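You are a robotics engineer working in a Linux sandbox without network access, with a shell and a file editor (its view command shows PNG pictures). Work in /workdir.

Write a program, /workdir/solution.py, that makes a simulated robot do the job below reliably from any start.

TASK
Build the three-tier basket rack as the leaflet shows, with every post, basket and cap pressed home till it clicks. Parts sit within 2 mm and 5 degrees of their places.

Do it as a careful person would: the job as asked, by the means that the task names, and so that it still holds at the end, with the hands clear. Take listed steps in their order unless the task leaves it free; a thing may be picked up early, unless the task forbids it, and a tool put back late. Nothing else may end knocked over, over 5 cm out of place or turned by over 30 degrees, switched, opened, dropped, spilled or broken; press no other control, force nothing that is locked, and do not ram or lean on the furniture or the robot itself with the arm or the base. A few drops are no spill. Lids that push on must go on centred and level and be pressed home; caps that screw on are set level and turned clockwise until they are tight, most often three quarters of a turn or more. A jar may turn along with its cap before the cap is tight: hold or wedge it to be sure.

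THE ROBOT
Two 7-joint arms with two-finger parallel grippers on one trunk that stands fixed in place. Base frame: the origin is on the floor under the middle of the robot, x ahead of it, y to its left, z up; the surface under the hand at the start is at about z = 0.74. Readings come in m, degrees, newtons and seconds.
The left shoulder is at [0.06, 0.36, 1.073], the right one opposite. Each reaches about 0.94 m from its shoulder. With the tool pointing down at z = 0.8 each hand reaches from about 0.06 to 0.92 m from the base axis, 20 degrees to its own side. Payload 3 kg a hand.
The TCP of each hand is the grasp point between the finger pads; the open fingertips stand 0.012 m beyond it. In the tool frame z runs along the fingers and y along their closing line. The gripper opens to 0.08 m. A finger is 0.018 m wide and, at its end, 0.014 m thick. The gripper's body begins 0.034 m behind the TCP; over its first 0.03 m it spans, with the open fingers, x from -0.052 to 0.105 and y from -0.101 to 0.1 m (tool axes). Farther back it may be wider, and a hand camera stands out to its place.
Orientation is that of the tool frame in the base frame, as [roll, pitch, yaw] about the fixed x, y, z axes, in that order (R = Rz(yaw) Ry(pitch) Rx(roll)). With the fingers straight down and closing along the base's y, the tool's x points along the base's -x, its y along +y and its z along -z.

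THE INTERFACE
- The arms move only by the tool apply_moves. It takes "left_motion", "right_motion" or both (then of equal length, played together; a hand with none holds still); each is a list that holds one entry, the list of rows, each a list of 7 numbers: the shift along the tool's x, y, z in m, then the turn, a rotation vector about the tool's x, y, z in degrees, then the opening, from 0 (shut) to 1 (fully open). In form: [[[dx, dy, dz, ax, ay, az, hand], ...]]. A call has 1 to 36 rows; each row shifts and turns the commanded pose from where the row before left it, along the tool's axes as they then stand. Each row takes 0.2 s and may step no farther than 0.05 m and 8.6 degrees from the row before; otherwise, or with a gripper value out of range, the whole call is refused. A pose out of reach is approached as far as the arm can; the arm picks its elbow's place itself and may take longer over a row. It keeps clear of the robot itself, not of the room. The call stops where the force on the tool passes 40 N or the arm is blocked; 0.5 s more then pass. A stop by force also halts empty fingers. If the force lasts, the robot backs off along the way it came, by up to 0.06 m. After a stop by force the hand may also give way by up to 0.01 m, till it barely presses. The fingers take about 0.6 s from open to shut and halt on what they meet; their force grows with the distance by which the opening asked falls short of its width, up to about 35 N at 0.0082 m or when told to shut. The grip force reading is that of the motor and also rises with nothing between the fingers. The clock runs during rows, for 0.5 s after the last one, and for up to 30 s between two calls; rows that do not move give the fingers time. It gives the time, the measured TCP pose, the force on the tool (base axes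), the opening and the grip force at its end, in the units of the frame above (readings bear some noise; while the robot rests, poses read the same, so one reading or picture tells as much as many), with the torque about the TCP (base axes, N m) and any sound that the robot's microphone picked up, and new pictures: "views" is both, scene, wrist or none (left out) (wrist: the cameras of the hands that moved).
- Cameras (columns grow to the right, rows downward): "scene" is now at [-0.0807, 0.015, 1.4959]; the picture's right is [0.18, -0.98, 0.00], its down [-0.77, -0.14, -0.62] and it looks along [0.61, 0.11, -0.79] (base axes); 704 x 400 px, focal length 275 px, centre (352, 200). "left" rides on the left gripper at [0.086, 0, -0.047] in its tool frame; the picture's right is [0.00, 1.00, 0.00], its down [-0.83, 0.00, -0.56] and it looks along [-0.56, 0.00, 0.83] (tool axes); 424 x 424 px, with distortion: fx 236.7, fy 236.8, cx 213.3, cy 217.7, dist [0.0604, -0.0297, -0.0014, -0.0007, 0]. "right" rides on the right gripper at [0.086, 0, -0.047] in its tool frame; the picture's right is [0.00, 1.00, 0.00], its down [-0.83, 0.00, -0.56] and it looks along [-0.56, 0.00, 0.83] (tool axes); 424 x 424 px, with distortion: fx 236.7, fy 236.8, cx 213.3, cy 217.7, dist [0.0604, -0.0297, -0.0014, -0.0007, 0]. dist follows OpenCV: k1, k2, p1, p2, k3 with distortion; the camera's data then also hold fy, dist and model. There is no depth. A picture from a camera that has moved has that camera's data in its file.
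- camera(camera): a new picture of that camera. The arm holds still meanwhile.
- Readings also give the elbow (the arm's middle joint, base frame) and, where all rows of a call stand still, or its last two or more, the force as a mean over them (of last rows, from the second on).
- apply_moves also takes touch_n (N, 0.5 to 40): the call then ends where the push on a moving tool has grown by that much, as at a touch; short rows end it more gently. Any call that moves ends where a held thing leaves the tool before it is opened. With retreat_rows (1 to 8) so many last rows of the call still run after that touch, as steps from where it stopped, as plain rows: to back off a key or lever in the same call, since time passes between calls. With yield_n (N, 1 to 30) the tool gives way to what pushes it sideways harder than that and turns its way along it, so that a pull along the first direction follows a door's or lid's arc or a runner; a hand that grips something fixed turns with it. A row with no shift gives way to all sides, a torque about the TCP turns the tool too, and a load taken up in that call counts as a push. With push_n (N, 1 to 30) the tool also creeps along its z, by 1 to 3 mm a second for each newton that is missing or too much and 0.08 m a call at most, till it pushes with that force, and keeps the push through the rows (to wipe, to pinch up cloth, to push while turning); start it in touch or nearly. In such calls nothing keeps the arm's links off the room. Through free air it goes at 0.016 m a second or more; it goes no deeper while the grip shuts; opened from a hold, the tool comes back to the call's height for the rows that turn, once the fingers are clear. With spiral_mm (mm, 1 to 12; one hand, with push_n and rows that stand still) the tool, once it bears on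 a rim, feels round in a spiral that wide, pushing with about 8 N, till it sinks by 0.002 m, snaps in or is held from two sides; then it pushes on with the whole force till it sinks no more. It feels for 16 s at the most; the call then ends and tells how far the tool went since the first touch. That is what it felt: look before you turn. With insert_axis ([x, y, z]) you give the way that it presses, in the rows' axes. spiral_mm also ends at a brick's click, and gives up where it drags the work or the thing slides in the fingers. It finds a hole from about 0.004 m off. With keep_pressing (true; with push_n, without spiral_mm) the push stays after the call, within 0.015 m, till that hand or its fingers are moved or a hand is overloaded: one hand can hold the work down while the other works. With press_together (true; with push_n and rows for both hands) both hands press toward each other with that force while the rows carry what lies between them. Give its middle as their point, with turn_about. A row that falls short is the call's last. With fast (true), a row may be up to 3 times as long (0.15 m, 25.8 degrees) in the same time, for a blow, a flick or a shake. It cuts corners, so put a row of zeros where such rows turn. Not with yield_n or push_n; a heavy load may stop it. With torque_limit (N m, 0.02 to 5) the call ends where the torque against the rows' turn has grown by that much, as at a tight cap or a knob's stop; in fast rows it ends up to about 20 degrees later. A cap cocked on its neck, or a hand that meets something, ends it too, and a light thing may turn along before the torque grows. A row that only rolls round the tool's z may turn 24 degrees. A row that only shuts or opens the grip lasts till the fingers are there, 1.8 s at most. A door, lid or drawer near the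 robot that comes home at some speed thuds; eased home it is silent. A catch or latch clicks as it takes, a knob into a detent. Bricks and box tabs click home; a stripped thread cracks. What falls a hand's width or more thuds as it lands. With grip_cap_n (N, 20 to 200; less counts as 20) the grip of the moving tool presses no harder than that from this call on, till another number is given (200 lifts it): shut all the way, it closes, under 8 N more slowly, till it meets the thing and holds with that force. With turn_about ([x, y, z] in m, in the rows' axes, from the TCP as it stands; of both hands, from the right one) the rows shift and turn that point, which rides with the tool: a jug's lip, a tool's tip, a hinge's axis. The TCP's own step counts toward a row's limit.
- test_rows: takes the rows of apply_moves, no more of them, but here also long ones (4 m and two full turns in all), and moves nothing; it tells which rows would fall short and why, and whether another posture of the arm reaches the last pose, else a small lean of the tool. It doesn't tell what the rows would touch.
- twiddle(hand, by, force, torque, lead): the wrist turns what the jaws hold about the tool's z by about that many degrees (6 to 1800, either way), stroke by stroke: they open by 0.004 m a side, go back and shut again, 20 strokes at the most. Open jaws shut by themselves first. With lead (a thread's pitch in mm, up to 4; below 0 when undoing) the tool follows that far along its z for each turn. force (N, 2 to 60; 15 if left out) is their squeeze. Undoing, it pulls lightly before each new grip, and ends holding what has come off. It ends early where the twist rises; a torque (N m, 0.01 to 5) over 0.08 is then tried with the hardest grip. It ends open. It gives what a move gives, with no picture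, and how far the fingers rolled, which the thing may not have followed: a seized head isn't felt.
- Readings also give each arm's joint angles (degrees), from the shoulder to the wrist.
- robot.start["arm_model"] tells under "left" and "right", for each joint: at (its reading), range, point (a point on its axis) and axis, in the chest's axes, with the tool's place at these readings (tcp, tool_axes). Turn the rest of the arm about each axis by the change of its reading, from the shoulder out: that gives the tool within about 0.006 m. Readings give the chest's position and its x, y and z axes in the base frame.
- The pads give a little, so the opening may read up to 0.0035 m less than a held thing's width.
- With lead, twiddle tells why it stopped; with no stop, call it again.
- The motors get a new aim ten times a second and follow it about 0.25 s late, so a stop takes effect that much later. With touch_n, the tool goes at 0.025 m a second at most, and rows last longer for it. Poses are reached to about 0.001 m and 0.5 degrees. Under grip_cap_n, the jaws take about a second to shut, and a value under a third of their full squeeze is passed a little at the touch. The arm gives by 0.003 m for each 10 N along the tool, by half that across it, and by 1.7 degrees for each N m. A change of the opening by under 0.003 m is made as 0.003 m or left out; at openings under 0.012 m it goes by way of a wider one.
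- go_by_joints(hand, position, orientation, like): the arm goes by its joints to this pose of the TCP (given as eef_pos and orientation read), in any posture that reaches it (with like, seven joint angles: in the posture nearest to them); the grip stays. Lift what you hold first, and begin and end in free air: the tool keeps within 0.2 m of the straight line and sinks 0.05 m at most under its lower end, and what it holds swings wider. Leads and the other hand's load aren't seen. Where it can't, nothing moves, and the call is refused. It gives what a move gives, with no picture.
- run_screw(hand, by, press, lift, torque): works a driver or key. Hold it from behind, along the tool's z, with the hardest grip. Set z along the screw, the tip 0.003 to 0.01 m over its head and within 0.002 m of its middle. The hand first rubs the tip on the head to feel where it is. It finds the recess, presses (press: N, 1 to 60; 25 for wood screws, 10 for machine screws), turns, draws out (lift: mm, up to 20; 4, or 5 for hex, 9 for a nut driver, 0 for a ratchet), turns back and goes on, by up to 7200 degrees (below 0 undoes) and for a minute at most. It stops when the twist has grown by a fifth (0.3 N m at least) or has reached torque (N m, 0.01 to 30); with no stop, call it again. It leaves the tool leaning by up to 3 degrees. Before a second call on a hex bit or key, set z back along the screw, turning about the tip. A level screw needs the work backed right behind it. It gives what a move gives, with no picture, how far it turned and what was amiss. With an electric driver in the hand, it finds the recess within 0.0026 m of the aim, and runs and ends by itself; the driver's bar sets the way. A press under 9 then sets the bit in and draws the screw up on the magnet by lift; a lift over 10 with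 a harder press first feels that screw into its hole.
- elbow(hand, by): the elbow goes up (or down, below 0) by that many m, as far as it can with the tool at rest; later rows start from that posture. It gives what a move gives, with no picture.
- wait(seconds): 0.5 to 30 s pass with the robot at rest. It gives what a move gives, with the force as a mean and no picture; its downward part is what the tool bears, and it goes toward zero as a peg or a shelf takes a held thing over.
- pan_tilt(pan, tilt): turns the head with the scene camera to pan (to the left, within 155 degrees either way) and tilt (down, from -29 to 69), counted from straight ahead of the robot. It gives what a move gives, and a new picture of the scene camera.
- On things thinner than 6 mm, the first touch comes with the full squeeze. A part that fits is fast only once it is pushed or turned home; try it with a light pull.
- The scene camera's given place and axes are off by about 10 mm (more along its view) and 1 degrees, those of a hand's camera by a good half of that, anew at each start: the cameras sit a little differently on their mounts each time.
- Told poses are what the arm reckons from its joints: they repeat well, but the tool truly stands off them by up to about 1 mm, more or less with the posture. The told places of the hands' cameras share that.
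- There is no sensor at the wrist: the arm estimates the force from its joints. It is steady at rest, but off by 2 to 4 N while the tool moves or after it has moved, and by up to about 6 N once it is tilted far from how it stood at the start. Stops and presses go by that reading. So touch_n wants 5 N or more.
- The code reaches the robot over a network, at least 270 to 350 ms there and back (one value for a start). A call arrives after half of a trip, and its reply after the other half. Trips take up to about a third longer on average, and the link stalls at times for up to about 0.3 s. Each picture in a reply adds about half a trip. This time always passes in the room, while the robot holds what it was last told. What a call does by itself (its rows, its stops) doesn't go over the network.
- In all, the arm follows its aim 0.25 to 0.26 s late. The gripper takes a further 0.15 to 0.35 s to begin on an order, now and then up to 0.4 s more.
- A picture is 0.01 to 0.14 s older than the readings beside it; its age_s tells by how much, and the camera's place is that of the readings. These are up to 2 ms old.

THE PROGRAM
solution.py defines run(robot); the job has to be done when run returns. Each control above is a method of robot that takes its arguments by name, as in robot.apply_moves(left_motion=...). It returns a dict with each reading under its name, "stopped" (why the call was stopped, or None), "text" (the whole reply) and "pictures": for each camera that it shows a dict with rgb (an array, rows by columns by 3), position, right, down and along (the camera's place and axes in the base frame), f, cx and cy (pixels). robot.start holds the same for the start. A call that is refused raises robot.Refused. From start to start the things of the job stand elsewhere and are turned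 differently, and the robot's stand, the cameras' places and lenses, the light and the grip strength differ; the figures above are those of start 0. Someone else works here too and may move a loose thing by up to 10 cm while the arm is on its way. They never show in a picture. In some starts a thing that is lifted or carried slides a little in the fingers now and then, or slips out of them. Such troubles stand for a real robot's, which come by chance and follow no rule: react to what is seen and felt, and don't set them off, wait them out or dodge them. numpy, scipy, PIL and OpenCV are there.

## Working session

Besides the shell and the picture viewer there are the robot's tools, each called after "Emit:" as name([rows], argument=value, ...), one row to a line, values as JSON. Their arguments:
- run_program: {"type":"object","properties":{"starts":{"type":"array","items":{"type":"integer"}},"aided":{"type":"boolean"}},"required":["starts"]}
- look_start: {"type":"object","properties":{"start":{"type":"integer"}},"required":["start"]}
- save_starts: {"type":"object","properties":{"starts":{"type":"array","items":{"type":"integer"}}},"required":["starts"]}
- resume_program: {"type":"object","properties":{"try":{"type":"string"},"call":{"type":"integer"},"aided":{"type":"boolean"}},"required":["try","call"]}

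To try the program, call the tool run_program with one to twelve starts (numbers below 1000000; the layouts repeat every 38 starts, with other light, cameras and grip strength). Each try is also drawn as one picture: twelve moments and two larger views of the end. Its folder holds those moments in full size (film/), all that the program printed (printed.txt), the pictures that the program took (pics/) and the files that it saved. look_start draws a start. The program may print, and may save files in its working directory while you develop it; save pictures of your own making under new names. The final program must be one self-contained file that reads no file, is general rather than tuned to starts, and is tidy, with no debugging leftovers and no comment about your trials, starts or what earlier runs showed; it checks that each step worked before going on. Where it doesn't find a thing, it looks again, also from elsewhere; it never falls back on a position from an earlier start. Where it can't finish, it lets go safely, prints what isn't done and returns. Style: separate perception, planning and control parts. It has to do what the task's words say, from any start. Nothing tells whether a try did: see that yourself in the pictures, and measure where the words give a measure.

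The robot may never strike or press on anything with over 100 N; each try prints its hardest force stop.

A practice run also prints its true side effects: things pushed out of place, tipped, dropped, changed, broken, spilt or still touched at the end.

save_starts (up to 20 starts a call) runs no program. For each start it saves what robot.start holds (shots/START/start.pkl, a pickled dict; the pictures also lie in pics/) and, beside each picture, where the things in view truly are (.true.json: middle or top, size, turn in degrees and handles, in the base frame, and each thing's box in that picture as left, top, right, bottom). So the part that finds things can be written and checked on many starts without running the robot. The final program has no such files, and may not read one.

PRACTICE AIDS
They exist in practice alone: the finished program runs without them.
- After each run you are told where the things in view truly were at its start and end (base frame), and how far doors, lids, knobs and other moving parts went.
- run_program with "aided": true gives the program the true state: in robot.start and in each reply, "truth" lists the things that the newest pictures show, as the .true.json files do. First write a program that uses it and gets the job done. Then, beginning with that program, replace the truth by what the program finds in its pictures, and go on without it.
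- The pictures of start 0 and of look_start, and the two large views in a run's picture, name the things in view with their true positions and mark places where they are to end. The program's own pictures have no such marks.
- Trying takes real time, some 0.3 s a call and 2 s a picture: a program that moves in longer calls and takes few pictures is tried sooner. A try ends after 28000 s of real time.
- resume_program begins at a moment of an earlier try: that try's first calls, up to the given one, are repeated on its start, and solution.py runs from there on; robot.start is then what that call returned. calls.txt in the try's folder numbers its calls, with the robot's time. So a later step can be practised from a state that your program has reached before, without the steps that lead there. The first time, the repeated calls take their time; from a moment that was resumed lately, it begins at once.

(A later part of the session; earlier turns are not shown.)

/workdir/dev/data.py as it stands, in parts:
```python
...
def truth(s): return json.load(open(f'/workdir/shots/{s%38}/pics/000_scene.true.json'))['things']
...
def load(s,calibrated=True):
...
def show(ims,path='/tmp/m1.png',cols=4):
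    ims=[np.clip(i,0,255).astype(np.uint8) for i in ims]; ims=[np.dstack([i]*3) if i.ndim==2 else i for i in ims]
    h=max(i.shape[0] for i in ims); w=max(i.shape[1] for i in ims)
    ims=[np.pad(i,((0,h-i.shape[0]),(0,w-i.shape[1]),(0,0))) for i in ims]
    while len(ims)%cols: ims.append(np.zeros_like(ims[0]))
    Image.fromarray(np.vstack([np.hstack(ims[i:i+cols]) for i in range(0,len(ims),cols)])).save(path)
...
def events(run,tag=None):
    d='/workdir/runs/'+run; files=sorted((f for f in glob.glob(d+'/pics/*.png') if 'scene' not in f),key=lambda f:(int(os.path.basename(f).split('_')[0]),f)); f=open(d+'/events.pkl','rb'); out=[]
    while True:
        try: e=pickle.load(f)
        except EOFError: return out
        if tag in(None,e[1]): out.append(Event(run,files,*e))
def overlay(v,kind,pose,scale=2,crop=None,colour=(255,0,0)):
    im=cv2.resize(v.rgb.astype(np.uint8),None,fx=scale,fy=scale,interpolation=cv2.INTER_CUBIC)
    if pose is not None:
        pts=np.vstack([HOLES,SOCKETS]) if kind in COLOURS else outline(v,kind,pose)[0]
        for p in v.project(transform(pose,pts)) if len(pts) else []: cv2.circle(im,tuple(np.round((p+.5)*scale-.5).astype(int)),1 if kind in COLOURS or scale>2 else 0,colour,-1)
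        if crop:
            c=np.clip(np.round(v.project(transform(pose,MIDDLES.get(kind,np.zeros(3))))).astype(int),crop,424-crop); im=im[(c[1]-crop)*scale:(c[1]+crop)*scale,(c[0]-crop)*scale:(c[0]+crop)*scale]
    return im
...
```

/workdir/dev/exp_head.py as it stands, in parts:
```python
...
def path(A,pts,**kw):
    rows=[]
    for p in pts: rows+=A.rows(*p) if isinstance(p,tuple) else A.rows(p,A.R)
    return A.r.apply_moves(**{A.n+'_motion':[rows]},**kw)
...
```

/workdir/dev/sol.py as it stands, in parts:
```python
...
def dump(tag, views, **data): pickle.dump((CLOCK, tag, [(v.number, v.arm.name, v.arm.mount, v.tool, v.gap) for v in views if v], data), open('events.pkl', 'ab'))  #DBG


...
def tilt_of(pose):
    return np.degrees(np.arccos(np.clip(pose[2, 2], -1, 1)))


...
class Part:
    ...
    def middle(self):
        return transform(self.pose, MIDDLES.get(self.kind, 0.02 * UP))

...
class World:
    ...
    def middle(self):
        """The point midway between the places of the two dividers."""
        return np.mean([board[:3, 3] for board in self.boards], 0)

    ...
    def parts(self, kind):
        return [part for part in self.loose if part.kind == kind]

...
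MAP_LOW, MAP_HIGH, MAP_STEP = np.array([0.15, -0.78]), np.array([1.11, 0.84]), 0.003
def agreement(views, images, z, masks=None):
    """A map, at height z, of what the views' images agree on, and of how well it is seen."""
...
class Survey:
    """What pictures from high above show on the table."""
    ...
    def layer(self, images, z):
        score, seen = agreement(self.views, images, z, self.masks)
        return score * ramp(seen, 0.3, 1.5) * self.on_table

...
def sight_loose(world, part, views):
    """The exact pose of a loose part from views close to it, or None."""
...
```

Emit:
run_program(starts=[41,48,52,60,66], aided=true)

```text
start 41: the program ran to its end; ended at 255 s after 145 calls; force stops 0; side effects: none; picture: runs/033_start41/film.png
truly, at the start (base frame, m): footed blue basket middle [0.628, 0.102, 0.767], turned -128.0 degrees; white basket divider middle [0.43, 0.401, 0.774], turned -89.0 degrees; white basket divider middle [0.451, -0.203, 0.774], turned -95.0 degrees; pink basket middle [0.667, 0.437, 0.772], turned 29.0 degrees; yellow basket middle [0.669, -0.201, 0.772], turned 162.0 degrees; grey post middle [0.487, 0.492, 0.793], turned 91.0 degrees; grey post middle [0.488, 0.432, 0.793], turned 91.0 degrees; grey post middle [0.489, 0.372, 0.793], turned 91.0 degrees; grey post middle [0.49, 0.312, 0.793], turned 91.0 degrees; grey post middle [0.518, -0.119, 0.793], turned 85.0 degrees; grey post middle [0.512, -0.178, 0.793], turned 85.0 degrees; grey post middle [0.506, -0.238, 0.793], turned 85.0 degrees; grey post middle [0.501, -0.298, 0.793], turned 85.0 degrees; grey dome cap middle [0.402, 0.555, 0.752], turned -13.0 degrees; grey dome cap middle [0.416, 0.278, 0.761], turned 132.0 degrees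; grey dome cap middle [0.453, 0.089, 0.752], turned -161.0 degrees
truly, at the end (base frame, m): footed blue basket middle [0.628, 0.102, 0.767], turned -128.0 degrees; white basket divider middle [0.43, 0.401, 0.774], turned -89.0 degrees; white basket divider middle [0.451, -0.203, 0.774], turned -95.0 degrees; pink basket middle [0.667, 0.437, 0.772], turned 29.0 degrees; yellow basket middle [0.669, -0.201, 0.772], turned 162.0 degrees; grey post middle [0.51, 0.341, 0.793], turned 117.0 degrees; grey post middle [0.488, 0.432, 0.793], turned 91.0 degrees; grey post middle [0.489, 0.372, 0.793], turned 91.0 degrees; grey post middle [0.49, 0.312, 0.793], turned 91.0 degrees; grey post middle [0.518, -0.119, 0.793], turned 85.0 degrees; grey post middle [0.542, -0.107, 0.793], turned 35.0 degrees; grey post middle [0.673, -0.195, 0.796], turned 41.0 degrees; grey post middle [0.497, -0.025, 0.749], turned 3.0 degrees; grey dome cap middle [0.402, 0.555, 0.752], turned -13.0 degrees; grey dome cap middle [0.665, 0.46, 0.765], turned -45.0 degrees; grey dome cap middle [0.453, 0.089, 0.752], turned -161.0 degrees

start 48: the program ran to its end; ended at 275 s after 148 calls; force stops 0; side effects: rack post on the floor; rack cap on the floor; picture: runs/033_start48/film.png
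truly, at the start (base frame, m): footed blue basket middle [0.588, -0.028, 0.767], turned 11.0 degrees; white basket divider middle [0.482, 0.305, 0.774], turned -90.0 degrees; white basket divider middle [0.492, -0.317, 0.774], turned -91.0 degrees; pink basket middle [0.746, 0.334, 0.771], turned 77.0 degrees; yellow basket middle [0.746, -0.309, 0.772], turned -103.0 degrees; grey post middle [0.54, 0.395, 0.793], turned 90.0 degrees; grey post middle [0.54, 0.335, 0.793], turned 90.0 degrees; grey post middle [0.54, 0.275, 0.793], turned 90.0 degrees; grey post middle [0.54, 0.215, 0.793], turned 90.0 degrees; grey post middle [0.551, -0.228, 0.793], turned 89.0 degrees; grey post middle [0.551, -0.288, 0.793], turned 89.0 degrees; grey post middle [0.55, -0.348, 0.793], turned 89.0 degrees; grey post middle [0.549, -0.408, 0.793], turned 89.0 degrees; grey dome cap middle [0.507, 0.171, 0.761], turned -152.0 degrees; grey dome cap middle [0.438, 0.193, 0.752], turned 169.0 degrees; grey dome cap middle [0.475, -0.199, 0.761], turned 109.0 degrees
truly, at the end (base frame, m): footed blue basket middle [0.588, -0.028, 0.767], turned 11.0 degrees; white basket divider middle [0.482, 0.305, 0.774], turned -90.0 degrees; white basket divider middle [0.492, -0.317, 0.774], turned -91.0 degrees; pink basket middle [0.746, 0.334, 0.771], turned 77.0 degrees; yellow basket middle [0.746, -0.309, 0.772], turned -103.0 degrees; grey post middle [0.54, 0.395, 0.793], turned 90.0 degrees; grey post middle [0.581, 0.225, 0.758], turned 57.0 degrees; grey post middle [0.782, 0.29, 0.755], turned 162.0 degrees; grey post middle [0.54, 0.215, 0.793], turned 90.0 degrees; grey post middle [0.317, -0.353, 0.009], turned 48.0 degrees; grey post middle [0.506, -0.538, 0.749],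 turned -1.0 degrees; grey post middle [0.55, -0.348, 0.793], turned 89.0 degrees; grey post middle [0.549, -0.408, 0.793], turned 89.0 degrees; grey dome cap middle [0.605, 0.387, 0.761], turned 118.0 degrees; grey dome cap middle [0.475, -0.199, 0.761], turned 109.0 degrees; grey dome cap middle [0.463, -0.497, 0.752], turned -2.0 degrees

start 52: the program ran to its end; ended at 276 s after 147 calls; force stops 0; side effects: rack post on the floor; rack cap on the floor; picture: runs/033_start52/film.png
truly, at the start (base frame, m): footed blue basket middle [0.606, 0.027, 0.767], turned 175.0 degrees; white basket divider middle [0.491, 0.372, 0.774], turned -92.0 degrees; white basket divider middle [0.482, -0.255, 0.774], turned -90.0 degrees; pink basket middle [0.73, 0.3, 0.772], turned -45.0 degrees; yellow basket middle [0.739, -0.269, 0.772], turned 129.0 degrees; grey post middle [0.552, 0.46, 0.793], turned 88.0 degrees; grey post middle [0.55, 0.4, 0.793], turned 88.0 degrees; grey post middle [0.547, 0.34, 0.793], turned 88.0 degrees; grey post middle [0.545, 0.28, 0.793], turned 88.0 degrees; grey post middle [0.54, -0.165, 0.793], turned 90.0 degrees; grey post middle [0.54, -0.225, 0.793], turned 90.0 degrees; grey post middle [0.54, -0.285, 0.793], turned 90.0 degrees; grey post middle [0.54, -0.345, 0.793], turned 90.0 degrees; grey dome cap middle [0.441, 0.41, 0.752], turned 67.0 degrees; grey dome cap middle [0.538, 0.238, 0.761], turned -6.0 degrees; grey dome cap middle [0.436, -0.135, 0.752], turned 22.0 degrees
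truly, at the end (base frame, m): footed blue basket middle [0.606, 0.027, 0.767], turned 175.0 degrees; white basket divider middle [0.491, 0.372, 0.774], turned -92.0 degrees; white basket divider middle [0.482, -0.255, 0.774], turned -90.0 degrees; pink basket middle [0.73, 0.3, 0.772], turned -45.0 degrees; yellow basket middle [0.739, -0.269, 0.772], turned 129.0 degrees; grey post middle [0.638, 0.407, 0.758], turned -169.0 degrees; grey post middle [0.578, 0.154, 0.749], turned -3.0 degrees; grey post middle [0.547, 0.34, 0.793], turned 88.0 degrees; grey post middle [0.545, 0.28, 0.793], turned 90.0 degrees; grey post middle [0.54, -0.165, 0.793], turned 90.0 degrees; grey post middle [0.54, -0.225, 0.793], turned 90.0 degrees; grey post middle [0.26, -0.183, 0.009], turned 125.0 degrees; grey dome cap middle [0.441, 0.41, 0.752], turned 67.0 degrees; grey dome cap middle [0.229, -0.342, 0.011], turned 119.0 degrees; grey dome cap middle [0.606, -0.004, 0.763], turned -7.0 degrees; grey dome cap middle [0.553, -0.402, 0.752], turned -93.0 degrees

start 60: the program ran to its end; ended at 265 s after 144 calls; force stops 0; side effects: none; picture: runs/033_start60/film.png
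truly, at the start (base frame, m): footed blue basket middle [0.706, 0.035, 0.767], turned -176.0 degrees; white basket divider middle [0.532, 0.355, 0.774], turned -90.0 degrees; white basket divider middle [0.55, -0.276, 0.774], turned -86.0 degrees; pink basket middle [0.798, 0.346, 0.771], turned 95.0 degrees; yellow basket middle [0.797, -0.302, 0.772], turned -119.0 degrees; grey post middle [0.59, 0.445, 0.793], turned 90.0 degrees; grey post middle [0.59, 0.385, 0.793], turned 90.0 degrees; grey post middle [0.59, 0.325, 0.793], turned 90.0 degrees; grey post middle [0.59, 0.265, 0.793], turned 90.0 degrees; grey post middle [0.602, -0.183, 0.793], turned 94.0 degrees; grey post middle [0.606, -0.243, 0.793], turned 94.0 degrees; grey post middle [0.609, -0.303, 0.793], turned 94.0 degrees; grey post middle [0.613, -0.363, 0.793], turned 94.0 degrees; grey dome cap middle [0.558, 0.505, 0.752], turned 130.0 degrees; grey dome cap middle [0.489, 0.209, 0.752], turned -155.0 degrees; grey dome cap middle [0.512, 0.006, 0.752], turned -3.0 degrees
truly, at the end (base frame, m): footed blue basket middle [0.706, 0.035, 0.767], turned -176.0 degrees; white basket divider middle [0.532, 0.355, 0.774], turned -90.0 degrees; white basket divider middle [0.55, -0.276, 0.774], turned -86.0 degrees; pink basket middle [0.798, 0.346, 0.771], turned 95.0 degrees; yellow basket middle [0.797, -0.302, 0.772], turned -119.0 degrees; grey post middle [0.625, 0.023, 0.76], turned -168.0 degrees; grey post middle [0.59, 0.385, 0.793], turned 90.0 degrees; grey post middle [0.633, 0.322, 0.793], turned 131.0 degrees; grey post middle [0.527, 0.146, 0.749], turned 174.0 degrees; grey post middle [0.578, -0.171, 0.793], turned 103.0 degrees; grey post middle [0.606, -0.243, 0.793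], turned 94.0 degrees; grey post middle [0.609, -0.303, 0.793], turned 94.0 degrees; grey post middle [0.613, -0.363, 0.793], turned 94.0 degrees; grey dome cap middle [0.509, 0.485, 0.761], turned 121.0 degrees; grey dome cap middle [0.704, 0.051, 0.763], turned -167.0 degrees; grey dome cap middle [0.512, 0.006, 0.752], turned -3.0 degrees

start 66: the program ran to its end; ended at 238 s after 134 calls; force stops 0; side effects: none; picture: runs/033_start66/film.png
truly, at the start (base frame, m): footed blue basket middle [0.687, 0.046, 0.767], turned -89.0 degrees; white basket divider middle [0.491, 0.341, 0.774], turned -90.0 degrees; white basket divider middle [0.482, -0.255, 0.774], turned -90.0 degrees; pink basket middle [0.752, 0.356, 0.772], turned -70.0 degrees; yellow basket middle [0.744, -0.29, 0.772], turned -119.0 degrees; grey post middle [0.549, 0.431, 0.793], turned 90.0 degrees; grey post middle [0.549, 0.371, 0.793], turned 90.0 degrees; grey post middle [0.548, 0.311, 0.793], turned 90.0 degrees; grey post middle [0.548, 0.251, 0.793], turned 90.0 degrees; grey post middle [0.54, -0.165, 0.793], turned 90.0 degrees; grey post middle [0.54, -0.225, 0.793], turned 90.0 degrees; grey post middle [0.54, -0.285, 0.793], turned 90.0 degrees; grey post middle [0.54, -0.345, 0.793], turned 90.0 degrees; grey dome cap middle [0.461, 0.375, 0.761], turned 0.0 degrees; grey dome cap middle [0.44, 0.291, 0.752], turned -86.0 degrees; grey dome cap middle [0.451, -0.048, 0.752], turned 147.0 degrees
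truly, at the end (base frame, m): footed blue basket middle [0.687, 0.046, 0.767], turned -89.0 degrees; white basket divider middle [0.491, 0.341, 0.774], turned -90.0 degrees; white basket divider middle [0.482, -0.255, 0.774], turned -90.0 degrees; pink basket middle [0.752, 0.356, 0.772], turned -70.0 degrees; yellow basket middle [0.744, -0.29, 0.772], turned -119.0 degrees; grey post middle [0.549, 0.431, 0.793], turned 90.0 degrees; grey post middle [0.583, 0.22, 0.793], turned 136.0 degrees; grey post middle [0.548, 0.311, 0.793], turned 90.0 degrees; grey post middle [0.61, 0.556, 0.749], turned 136.0 degrees; grey post middle [0.54, -0.165, 0.793], turned 90.0 degrees; grey post middle [0.54, -0.225, 0.793], turned 90.0 degrees; grey post middle [0.511, -0.15, 0.793], turned 121.0 degrees; grey post middle [0.545, -0.245, 0.758], turned 92.0 degrees; grey dome cap middle [0.605, 0.345, 0.76], turned 62.0 degrees; grey dome cap middle [0.44, 0.291, 0.752], turned -86.0 degrees; grey dome cap middle [0.451, -0.048, 0.752], turned 147.0 degrees
the cap cannot be looked at
the cap slipped out of the fingers
```

```bash
cd /workdir/dev; cat > lit.py <<'EOF'
from data import *
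RUNS=[os.path.basename(d) for d in sorted(glob.glob('/workdir/runs/033*'))]
def litter(run):
    E=events(run,'survey'); return E[0],E[-1],json.load(open(f'/workdir/runs/{run}/truth.json'))
def crop(im,w,scale=2):
    a=((w.middle[:2]+[-.16,-.6]-MAP_LOW)/MAP_STEP).astype(int); im=im[a[0]:a[0]+175,a[1]:a[1]+400]
    return cv2.resize(np.ascontiguousarray(im[::-1,::-1]),None,fx=scale,fy=scale)
def cell(p): q=np.round((np.asarray(p)[:2]-MAP_LOW)/MAP_STEP).astype(int); return (int(q[1]),int(q[0]))
EOF
cat > /tmp/a.py <<'EOF'
from lit import *
ims=[]
for run in RUNS[1:4]:
    e0,e,T=litter(run); V=e.views; w=e.world
    print(run,[(t['name'].split()[-1][0],t['tilt']) for t in T if t['tilt']>3],{k:len(w.parts(k)) for k in('post','cap')})
    rgb=np.dstack([agreement(V,[v.rgb[...,c].copy() for v in V],w.table+.012)[0] for c in range(3)])
    S=Survey(V,w.table); g=S.layer(S.grey,w.table+.012)
    ims+=[crop(rgb*1.2,w),crop(g*255,w)]
show(ims,cols=2)
EOF
./py -W ignore /tmp/a.py
```

```text
033_start48 [('b', 7), ('p', 90), ('p', 88), ('p', 90), ('p', 90)] {'post': 4, 'cap': 7}
033_start52 [('p', 90), ('p', 90), ('p', 90), ('p', 90), ('c', 90)] {'post': 4, 'cap': 6}
033_start60 [('b', 8), ('p', 90), ('p', 90)] {'post': 6, 'cap': 4}
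```

View /tmp/m1.png

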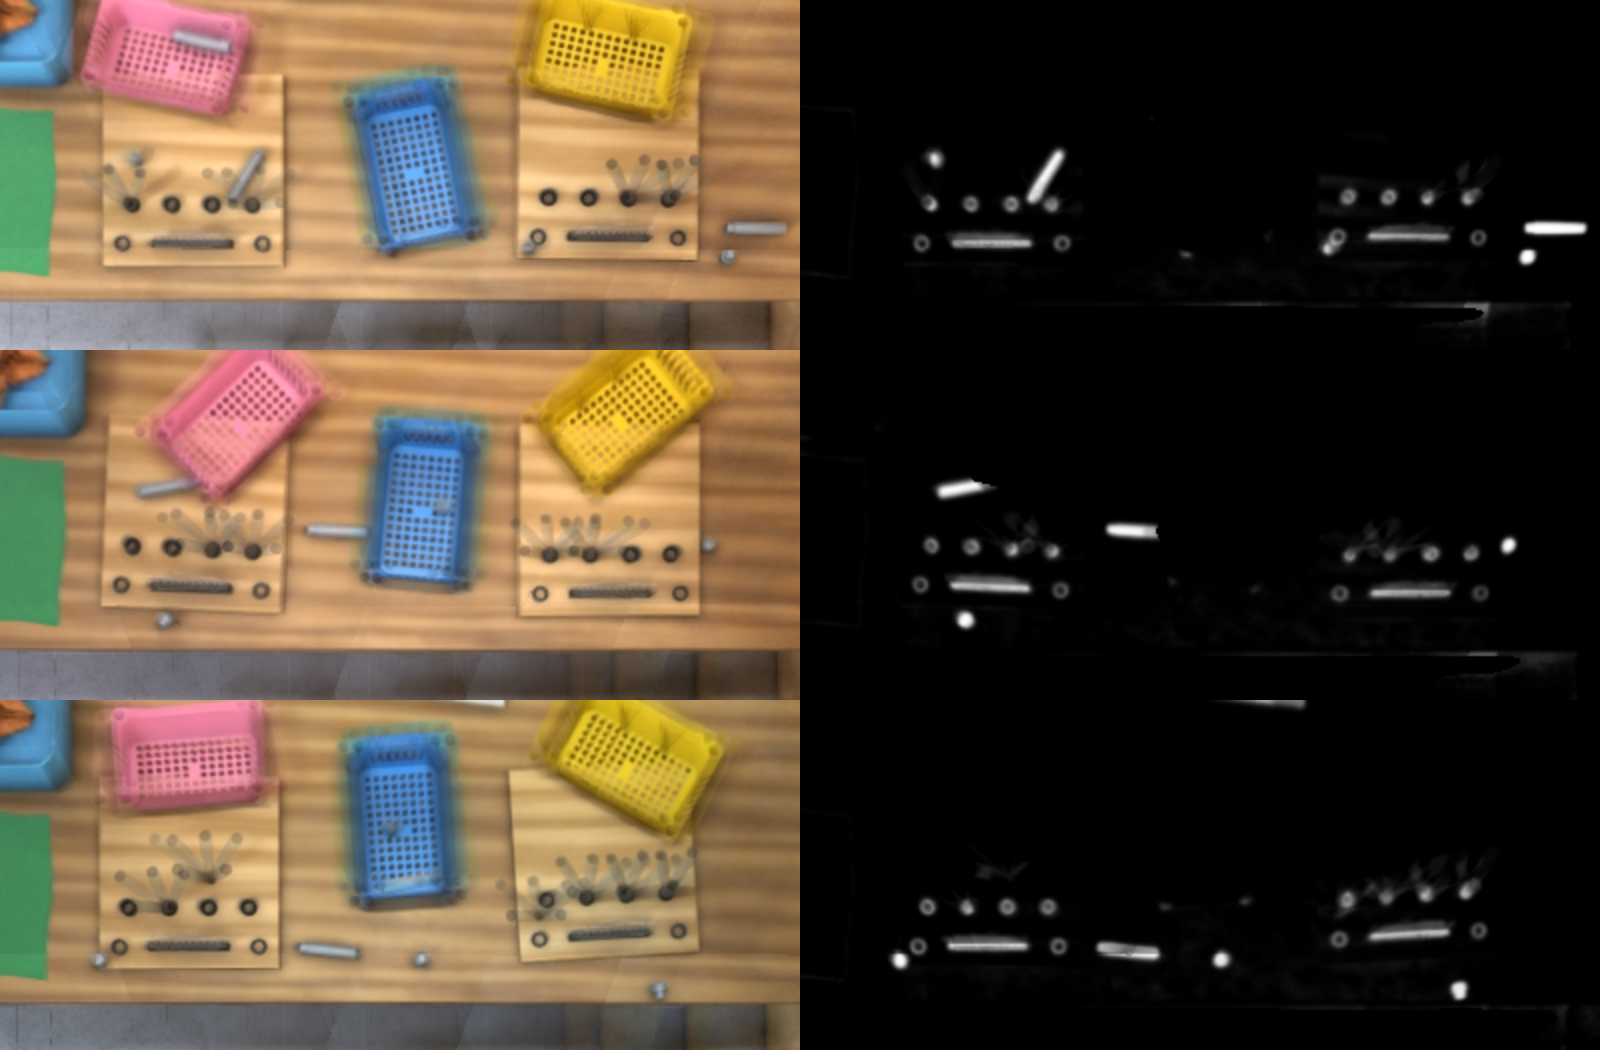

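```bash
cd /workdir/dev; cat > capset.py <<'EOF'
from data import *
def capset(pats=('023','024','032','033')):
    out=[]
    for d in sorted(x for p in pats for x in glob.glob(f'/workdir/runs/{p}*')):
        run=os.path.basename(d); E=events(run); w=None
        for e in E:
            if e.tag in('state','survey') and e.world.boards: w=e.world
            if e.tag=='locate' and e.part.kind=='cap' and not e.part.inspected: e.world=w; out.append(e)
    return out
EOF
cat > /tmp/a.py <<'EOF'
from capset import *
import sol
from multiprocessing import Pool
S=capset()
def one(i):
    L=[]; sol.log=lambda *a:L.append(a); e=S[i]; p=sight_loose(e.world,e.part,e.views); F=L[-1][1]
    up=max([q for q,t,z in F if t<10],default=0); ot=max([q for q,t,z in F if t>=10],default=0)
    return i,p,float(up),float(ot)
R=Pool(2).map(one,range(len(S))); pickle.dump(R,open('/tmp/capR.pkl','wb'))
odd=[r for r in R if r[2]-r[3]<.15 or r[1] is None]; print(len(R),len(odd),'upright q pct',np.percentile([r[2] for r in R if r[2]-r[3]>=.15],[0,10,50]).round(2))
ims=[]
for i,p,up,ot in odd:
    e=S[i]; q=p if p is not None else e.part.pose; t=np.vstack([cv2.resize(overlay(v,'cap',q,3,26,colour=(255,0,0) if p is not None else (0,0,255)),(130,130)) for v in e.views]).copy()
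    cv2.putText(t,'%d %s'%(i,'-' if p is None else round(tilt_of(p))),(2,12),0,.45,(255,255,255),1); cv2.putText(t,'%.2f %.2f'%(up,ot),(2,142),0,.45,(255,255,255),1); ims.append(t)
show(ims,cols=13)
EOF
time ./py -W ignore /tmp/a.py
```

```text
188 56 upright q pct [1.29 1.59 1.72]
real	0m35.082s
user	0m59.286s
sys	0m2.724s
```

View /tmp/m1.png

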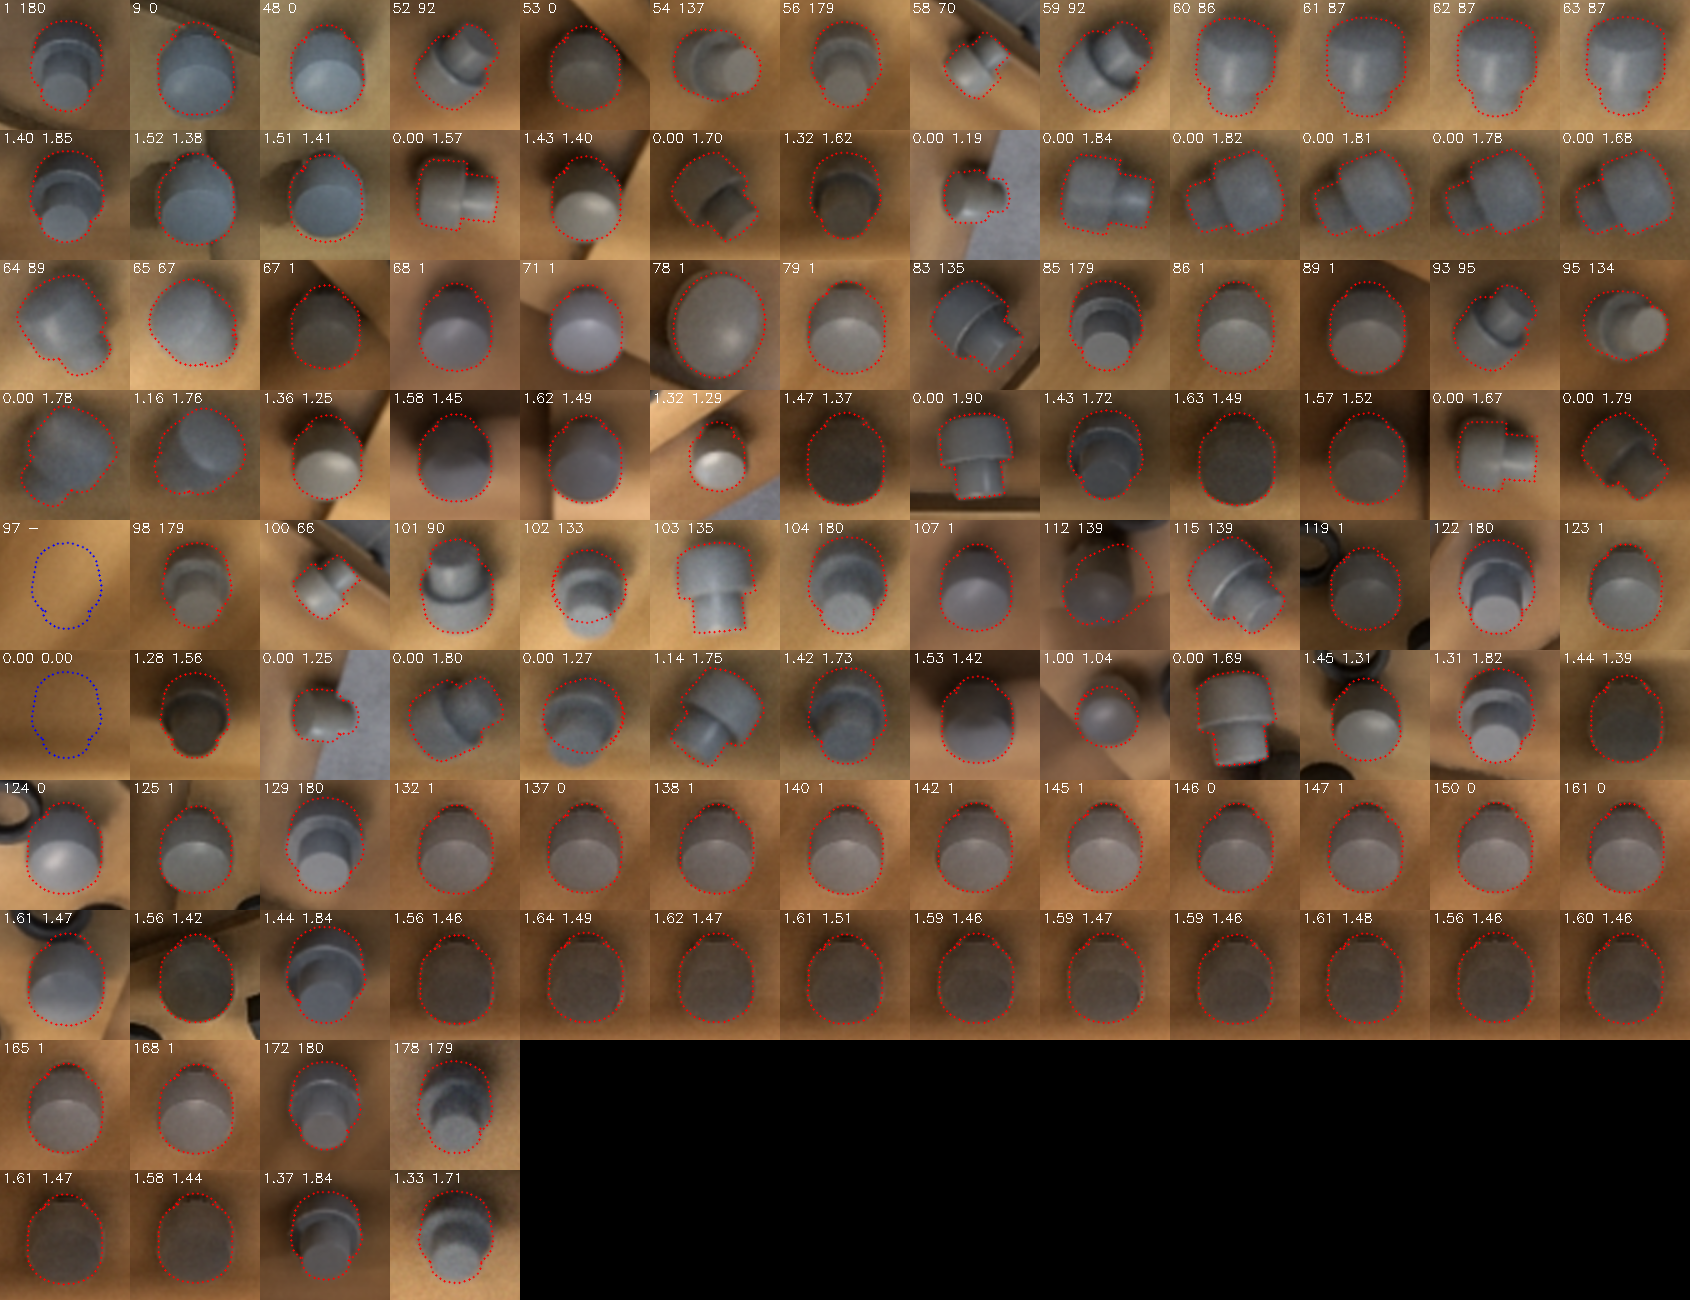

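```bash
cd /workdir/dev; wc -l src/*.py; cat build.py; cat src/00_head.py src/04_shapes.py src/05_world.py
```

```text
   154 src/00_head.py
    31 src/04_shapes.py
   134 src/05_world.py
   142 src/10_view.py
   196 src/11_basket.py
   248 src/12_parts.py
   211 src/13_survey.py
    67 src/20_reach.py
    86 src/21_room.py
   394 src/22_plans.py
   170 src/30_arm.py
   496 src/40_job.py
  2329 total
import sys,glob,os
os.chdir('/workdir/dev')
src=''.join(open(f).read() for f in sorted(glob.glob('src/*.py')))
open('/workdir/dev/sol.py','w').write(src.rstrip()+'\n')
if len(sys.argv)>1:
    open('/workdir/solution.py','w').write(src.rstrip()+'\n'+''.join('\n\n'+open(f).read() for f in sys.argv[1:] if f!='final'))
"""Builds the three-tier basket rack in the order of its leaflet.

Blue basket, four posts, pink basket, four posts, yellow basket, four caps, two dividers.
The file has four parts: geometry, perception, planning and control. Lengths are in metres,
angles in degrees unless they are rotation vectors, and poses are 4 x 4 matrices.
"""
import contextlib
import copy
import itertools
from dataclasses import dataclass, field, replace

import cv2
import numpy as np
from scipy import ndimage
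from scipy.optimize import least_squares, minimize
from scipy.spatial import cKDTree
from scipy.spatial.transform import Rotation

# ======================================================================================
# Geometry: the parts, the hand, and poses
# ======================================================================================

UP = np.array([0.0, 0.0, 1.0])
TABLE_GUESS = 0.74
BOARD_HEIGHT = 0.009

# A basket's frame lies in the middle of its perforated floor, with x along its length.
BASKET_HALF = np.array([0.116, 0.074])
HOLE_PITCH = np.array([0.013464, 0.0132])
HOLE_INDEX = np.array([(i, j) for i in np.arange(13) - 6 for j in np.arange(8) - 3.5
                       if not (i == 0 and abs(j) < 1)])
HOLES = np.column_stack([HOLE_INDEX * HOLE_PITCH, np.zeros(len(HOLE_INDEX))])
SOCKET_HEIGHT = 0.044
SOCKETS = np.array([(x * 0.1044, y * 0.0623, SOCKET_HEIGHT) for x in (1, -1) for y in (1, -1)])
RIM_HEIGHT, RIM_MIDDLE = 0.037, 0.0682
SLOT_OFFSET = 0.0337
WALL_SLOPE, WALL_MIDDLE = 12, (0.0675, 0.0304)          # of a long wall together with its skirt
FLOOR_HALF_THICKNESS = 0.0015
FOOT_HEIGHT = 0.010
TIER_PITCH = 0.088

# Posts and caps have their frame at the tip of the spigot, with z along their axis.
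# A profile is a list of (radius, height) rings.
POST_PROFILE = np.array([(0.007, 0.001), (0.007, 0.012), (0.0083, 0.012), (0.0083, 0.088)])
CAP_PROFILE = np.array([(0.0069, 0), (0.0069, 0.010), (0.0107, 0.010), (0.0101, 0.021),
                        (0.007, 0.023), (0.002, 0.024)])
POST_LENGTH = 0.088
SPIGOTS = {'post': 0.012, 'cap': 0.010}
ON_THE_RIM = {'post': 0.0115, 'cap': 0.0106}            # height over home of a part that misses its socket

# A divider's frame lies in the middle of its lower edge, with x along that edge.
DIVIDER_HEIGHT, DIVIDER_SHOULDER = 0.050, 0.037

# A board's frame lies under the middle of its divider, with x pointing to the row of posts.
BOARD_LOW, BOARD_HIGH = np.array([-0.035, -0.13]), np.array([0.23, 0.13])
BOARD_POSTS = np.array([(0.058, y, 0) for y in (-0.09, -0.03, 0.03, 0.09)])
BOARD_RINGS = np.array([(0.003, y, 0) for y in (-0.105, 0.105)])

SHOULDERS = {'left': np.array([0.06, 0.36, 1.073]), 'right': np.array([0.06, -0.36, 1.073])}
SIDES = {'left': 1, 'right': -1}
FULL_GAP = 0.08
FINGERTIP = 0.012
CAMERA_PLACE = np.array([0.086, 0.0, -0.047])
FINGERS_DOWN = np.diag([-1.0, 1.0, -1.0])


CLOCK = 0  #DBG
import pickle; PICTURES = itertools.count()  #DBG
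def plain(x): return [plain(i) for i in x] if isinstance(x, list) else (type(x).__name__, {k: plain(v) for k, v in vars(x).items()}) if hasattr(x, '__dataclass_fields__') else x  #DBG
def dump(tag, views, **data): pickle.dump((CLOCK, tag, [(v.number, v.arm.name, v.arm.mount, v.tool, v.gap) for v in views if v], data), open('events.pkl', 'ab'))  #DBG


def log(*items):  #DBG
    open('log.txt', 'a').write(' '.join(['%5.0f' % CLOCK, *map(str, items)]) + '\n')  #DBG


def fmt(pose):  #DBG
    a = Rotation.from_matrix(pose[:3, :3]).as_euler('xyz', degrees=True)  #DBG
    return '(%.1f %.1f %.1f | %.1f %.1f %.1f)' % (*(pose[:3, 3] * 1e3), *a)  #DBG


def frame(position=(0, 0, 0), rotvec=(0, 0, 0)):
    pose = np.eye(4)
    pose[:3, :3] = Rotation.from_rotvec(rotvec).as_matrix()
    pose[:3, 3] = position
    return pose


def level_frame(position, yaw):
    return frame(position, np.radians(yaw) * UP)


def axis_frame(position, axis):
    """The frame at position whose z is the given axis."""
    hinge = np.cross(UP, axis)
    sine = np.linalg.norm(hinge)
    return frame(position, np.arctan2(sine, axis[2]) * (hinge / sine if sine > 1e-9 else np.eye(3)[0]))


def transform(pose, points):
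    return np.asarray(points, float) @ pose[:3, :3].T + pose[:3, 3]


def inverse(pose):
    return np.linalg.inv(pose)


def shifted(pose, shift):
    """The pose moved by a shift given in the base frame."""
    return frame(shift) @ pose


def at_height(pose, z):
    return shifted(pose, (z - pose[2, 3]) * UP)


def yaw_of(pose):
    return np.degrees(np.arctan2(pose[1, 0], pose[0, 0]))


def tilt_of(pose):
    return np.degrees(np.arccos(np.clip(pose[2, 2], -1, 1)))


def wrap(angle, period=360):
    return (angle + period / 2) % period - period / 2


def unit(vector):
    return np.asarray(vector, float) / np.linalg.norm(vector, axis=-1, keepdims=True)


def difference(pose, other):
    """Distance and angle between two poses."""
    turn = Rotation.from_matrix(pose[:3, :3].T @ other[:3, :3])
    return np.linalg.norm(pose[:3, 3] - other[:3, 3]), np.degrees(turn.magnitude())


def tool_pose(position, yaw=0.0, lean=0.0, roll=0.0):
    """Fingers down, turned by yaw; a positive lean raises the side of the hand camera."""
    pose = level_frame(position, yaw)
    pose[:3, :3] = pose[:3, :3] @ FINGERS_DOWN
    return pose @ frame(rotvec=np.radians([roll, lean, 0]))


def tool_angles(pose):
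    """The yaw, lean and roll that tool_pose takes to give this orientation."""
    _, _, z, w = Rotation.from_matrix(pose[:3, :3] @ FINGERS_DOWN).as_quat()
    yaw = wrap(np.degrees(2 * np.arctan2(z, w)))
    swing = Rotation.from_matrix(tool_pose((0, 0, 0), yaw)[:3, :3].T @ pose[:3, :3])
    roll, lean, _ = swing.as_rotvec(degrees=True)
    return np.array([yaw, lean, roll])


# ======================================================================================
# Geometry: shapes, and what is known about the table
# ======================================================================================

def box(low, high):
    return np.array(list(itertools.product(*zip(low, high))), float)


def rings(profile, count=24):
    angles = np.arange(count) * 2 * np.pi / count
    return np.array([(r * np.cos(a), r * np.sin(a), z) for r, z in profile for a in angles])


def plate(*edges):
    """A thin upright plate through the given (half width, height) edges."""
    return np.array([(x * half, y, z) for half, z in edges for x in (1, -1) for y in (0.001, -0.001)])


BASKET_HULL = np.vstack([box((-0.116, -0.068, 0.026), (0.116, 0.068, SOCKET_HEIGHT)),
                         box((-0.110, -0.074, 0.026), (0.110, 0.074, SOCKET_HEIGHT)),
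                         box((-0.096, -0.056, -0.001), (0.096, 0.056, 0.0))])

# The convex pieces of each part.
BODIES = {'post': [rings(POST_PROFILE[:2]), rings(POST_PROFILE[2:])],
          'cap': [rings(CAP_PROFILE[:2]), rings(CAP_PROFILE[2:])],
          'cap in ring': [rings([(0.0105, 0), (0.0105, 0.006)]), rings(CAP_PROFILE[2:])],
          'divider': [plate((0.0525, 0), (0.058, DIVIDER_SHOULDER)),
                      plate((0.022, DIVIDER_SHOULDER), (0.016, DIVIDER_HEIGHT))]}
MIDDLES = {kind: np.vstack(bodies)[:, 2].max() / 2 * UP for kind, bodies in BODIES.items()}


def block(low, high, step=0.008):
    """Points that fill a box."""
    axes = [np.linspace(a, b, int(np.ceil((b - a) / step)) + 1) for a, b in zip(low, high)]
    return np.stack(np.meshgrid(*axes), -1).reshape(-1, 3)


def basket_points():
    points = block((*-BASKET_HALF, 0), (*BASKET_HALF, SOCKET_HEIGHT))
    x, y, z = np.abs(points).T
    points[:, 2] = np.where(x < 0.06, np.minimum(z, RIM_HEIGHT), z)
    return points[(x > 0.1) | (y > 0.06) | (z == 0)]


COLOURS = ('blue', 'pink', 'yellow')
LEAFLET = ['blue'] + 4 * ['post'] + ['pink'] + 4 * ['post'] + ['yellow'] + 4 * ['cap'] + 2 * ['divider']
POINTS = {'post': rings([(0.0083, z) for z in np.linspace(0, POST_LENGTH, 12)], 6),
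          'cap': rings(CAP_PROFILE, 8),
          'divider': block((-0.058, 0, 0), (0.058, 0, DIVIDER_HEIGHT)),
          **dict.fromkeys(COLOURS, basket_points())}
HOLDER_POINTS = np.vstack([rings([(0.011, 0.004), (0.011, 0.011)], 8) + post for post in BOARD_POSTS]
                          + [rings([(0.0105, 0.006)], 8) + ring for ring in BOARD_RINGS]
                          + [block((-0.005, -0.056, 0.004), (0.005, 0.056, 0.011))])


def name_of(kind):
    return kind + ' basket' if kind in COLOURS else kind


@dataclass(eq=False)
class Part:
    """A post, cap or divider, or a basket, whose kind is its colour."""
    kind: str
    pose: np.ndarray
    inspected: bool = False                             # whether it was seen from close by

    @property
    def middle(self):
        return transform(self.pose, MIDDLES.get(self.kind, 0.02 * UP))

    def points(self):
        return transform(self.pose, POINTS[self.kind])

    def bodies(self):
        return [transform(self.pose, body) for body in BODIES.get(self.kind, [BASKET_HULL])]


@dataclass
class World:
    """What is known about the table."""
    table: float = TABLE_GUESS
    front_edge: float = 0.0
    bare: np.ndarray = None                             # map of where bare wood was seen
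    scenery: np.ndarray = None                          # points of things that are not ours
    boards: list = field(default_factory=list)
    loose: list = field(default_factory=list)
    doubted: list = field(default_factory=list)         # finds that a closer look did not bear out
    site: np.ndarray = None                             # where the rack is to be built
    rack: np.ndarray = None                             # pose of the rack's top basket
    tiers: int = 0
    unpressed: bool = False                             # that basket has not clicked yet
    filled: list = field(default_factory=list)          # that basket's sockets with a post or cap
    slotted: list = field(default_factory=list)         # its slots with a divider

    @property
    def middle(self):
        """The point midway between the places of the two dividers."""
        return np.mean([board[:3, 3] for board in self.boards], 0)

    @property
    def back_edge(self):
        """The x beyond which no parts are looked for."""
        return max(board[0, 3] for board in self.boards) + 0.34

    def left_to_do(self):
        """The kinds of the parts that are not home yet, in the leaflet's order."""
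        done = max(0, 5 * self.tiers - 4) + len(self.filled) + len(self.slotted) - self.unpressed
        return LEAFLET[done:]

    def next_kind(self):
        return next(iter(self.left_to_do()), None)

    def next_tier(self):
        return shifted(self.rack, TIER_PITCH * UP) if self.tiers else self.site

    def floor_height(self):
        return self.table + FOOT_HEIGHT + (self.tiers - 1) * TIER_PITCH

    def add_tier(self, pose):
        self.tiers, self.filled = self.tiers + 1, []
        self.rack = level_frame((*pose[:2, 3], self.floor_height()), yaw_of(pose))

    def give_up_tier(self):
        """Counts a top basket that will not go home among the loose parts again."""
        self.tiers, self.filled, self.unpressed = self.tiers - 1, list(range(4)), False
        self.loose.append(Part(COLOURS[self.tiers], self.rack))
        self.rack = at_height(self.rack, self.floor_height())

    def parts(self, kind):
        return [part for part in self.loose if part.kind == kind]

    def board_depth(self, points):
        """How far inside a board's outline the points are; negative outside."""
        local = [transform(inverse(board), points)[..., :2] for board in self.boards]
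        return np.max([np.minimum(xy - BOARD_LOW, BOARD_HIGH - xy).min(-1) for xy in local], 0)

    def ground(self, points, margin=0.0):
        return self.table + BOARD_HEIGHT * (self.board_depth(points) > -margin)

    def seat(self, kind, place):
        """The pose of a part that is home in a socket or slot of the top basket."""
        if kind == 'divider':
            return self.rack @ level_frame((place * SLOT_OFFSET, 0, FLOOR_HALF_THICKNESS), 90)
        return self.rack @ frame(SOCKETS[place] - SPIGOTS[kind] * UP)

    def open_places(self, kind):
        if kind == 'divider':
            return [slot for slot in (1, -1) if slot not in self.slotted]
        return [socket for socket in range(4) if socket not in self.filled]

    def rack_parts(self):
        parts = []
        for tier in range(self.tiers):
            below = (tier + 1 - self.tiers) * TIER_PITCH * UP
            parts.append(Part(COLOURS[tier], shifted(self.rack, below)))
            kind = 'cap' if tier == 2 else 'post'
            sockets = self.filled if tier + 1 == self.tiers else range(4)
            parts += [Part(kind, shifted(self.seat(kind, socket), below)) for socket in sockets]
        return parts + [Part('divider', self.seat('divider', slot)) for slot in self.slotted]

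    def obstacles(self, without=()):
        return np.vstack([part.points() for part in self.loose + self.rack_parts() if part not in without]
                         + [transform(board, HOLDER_POINTS) for board in self.boards] + [self.scenery])
```

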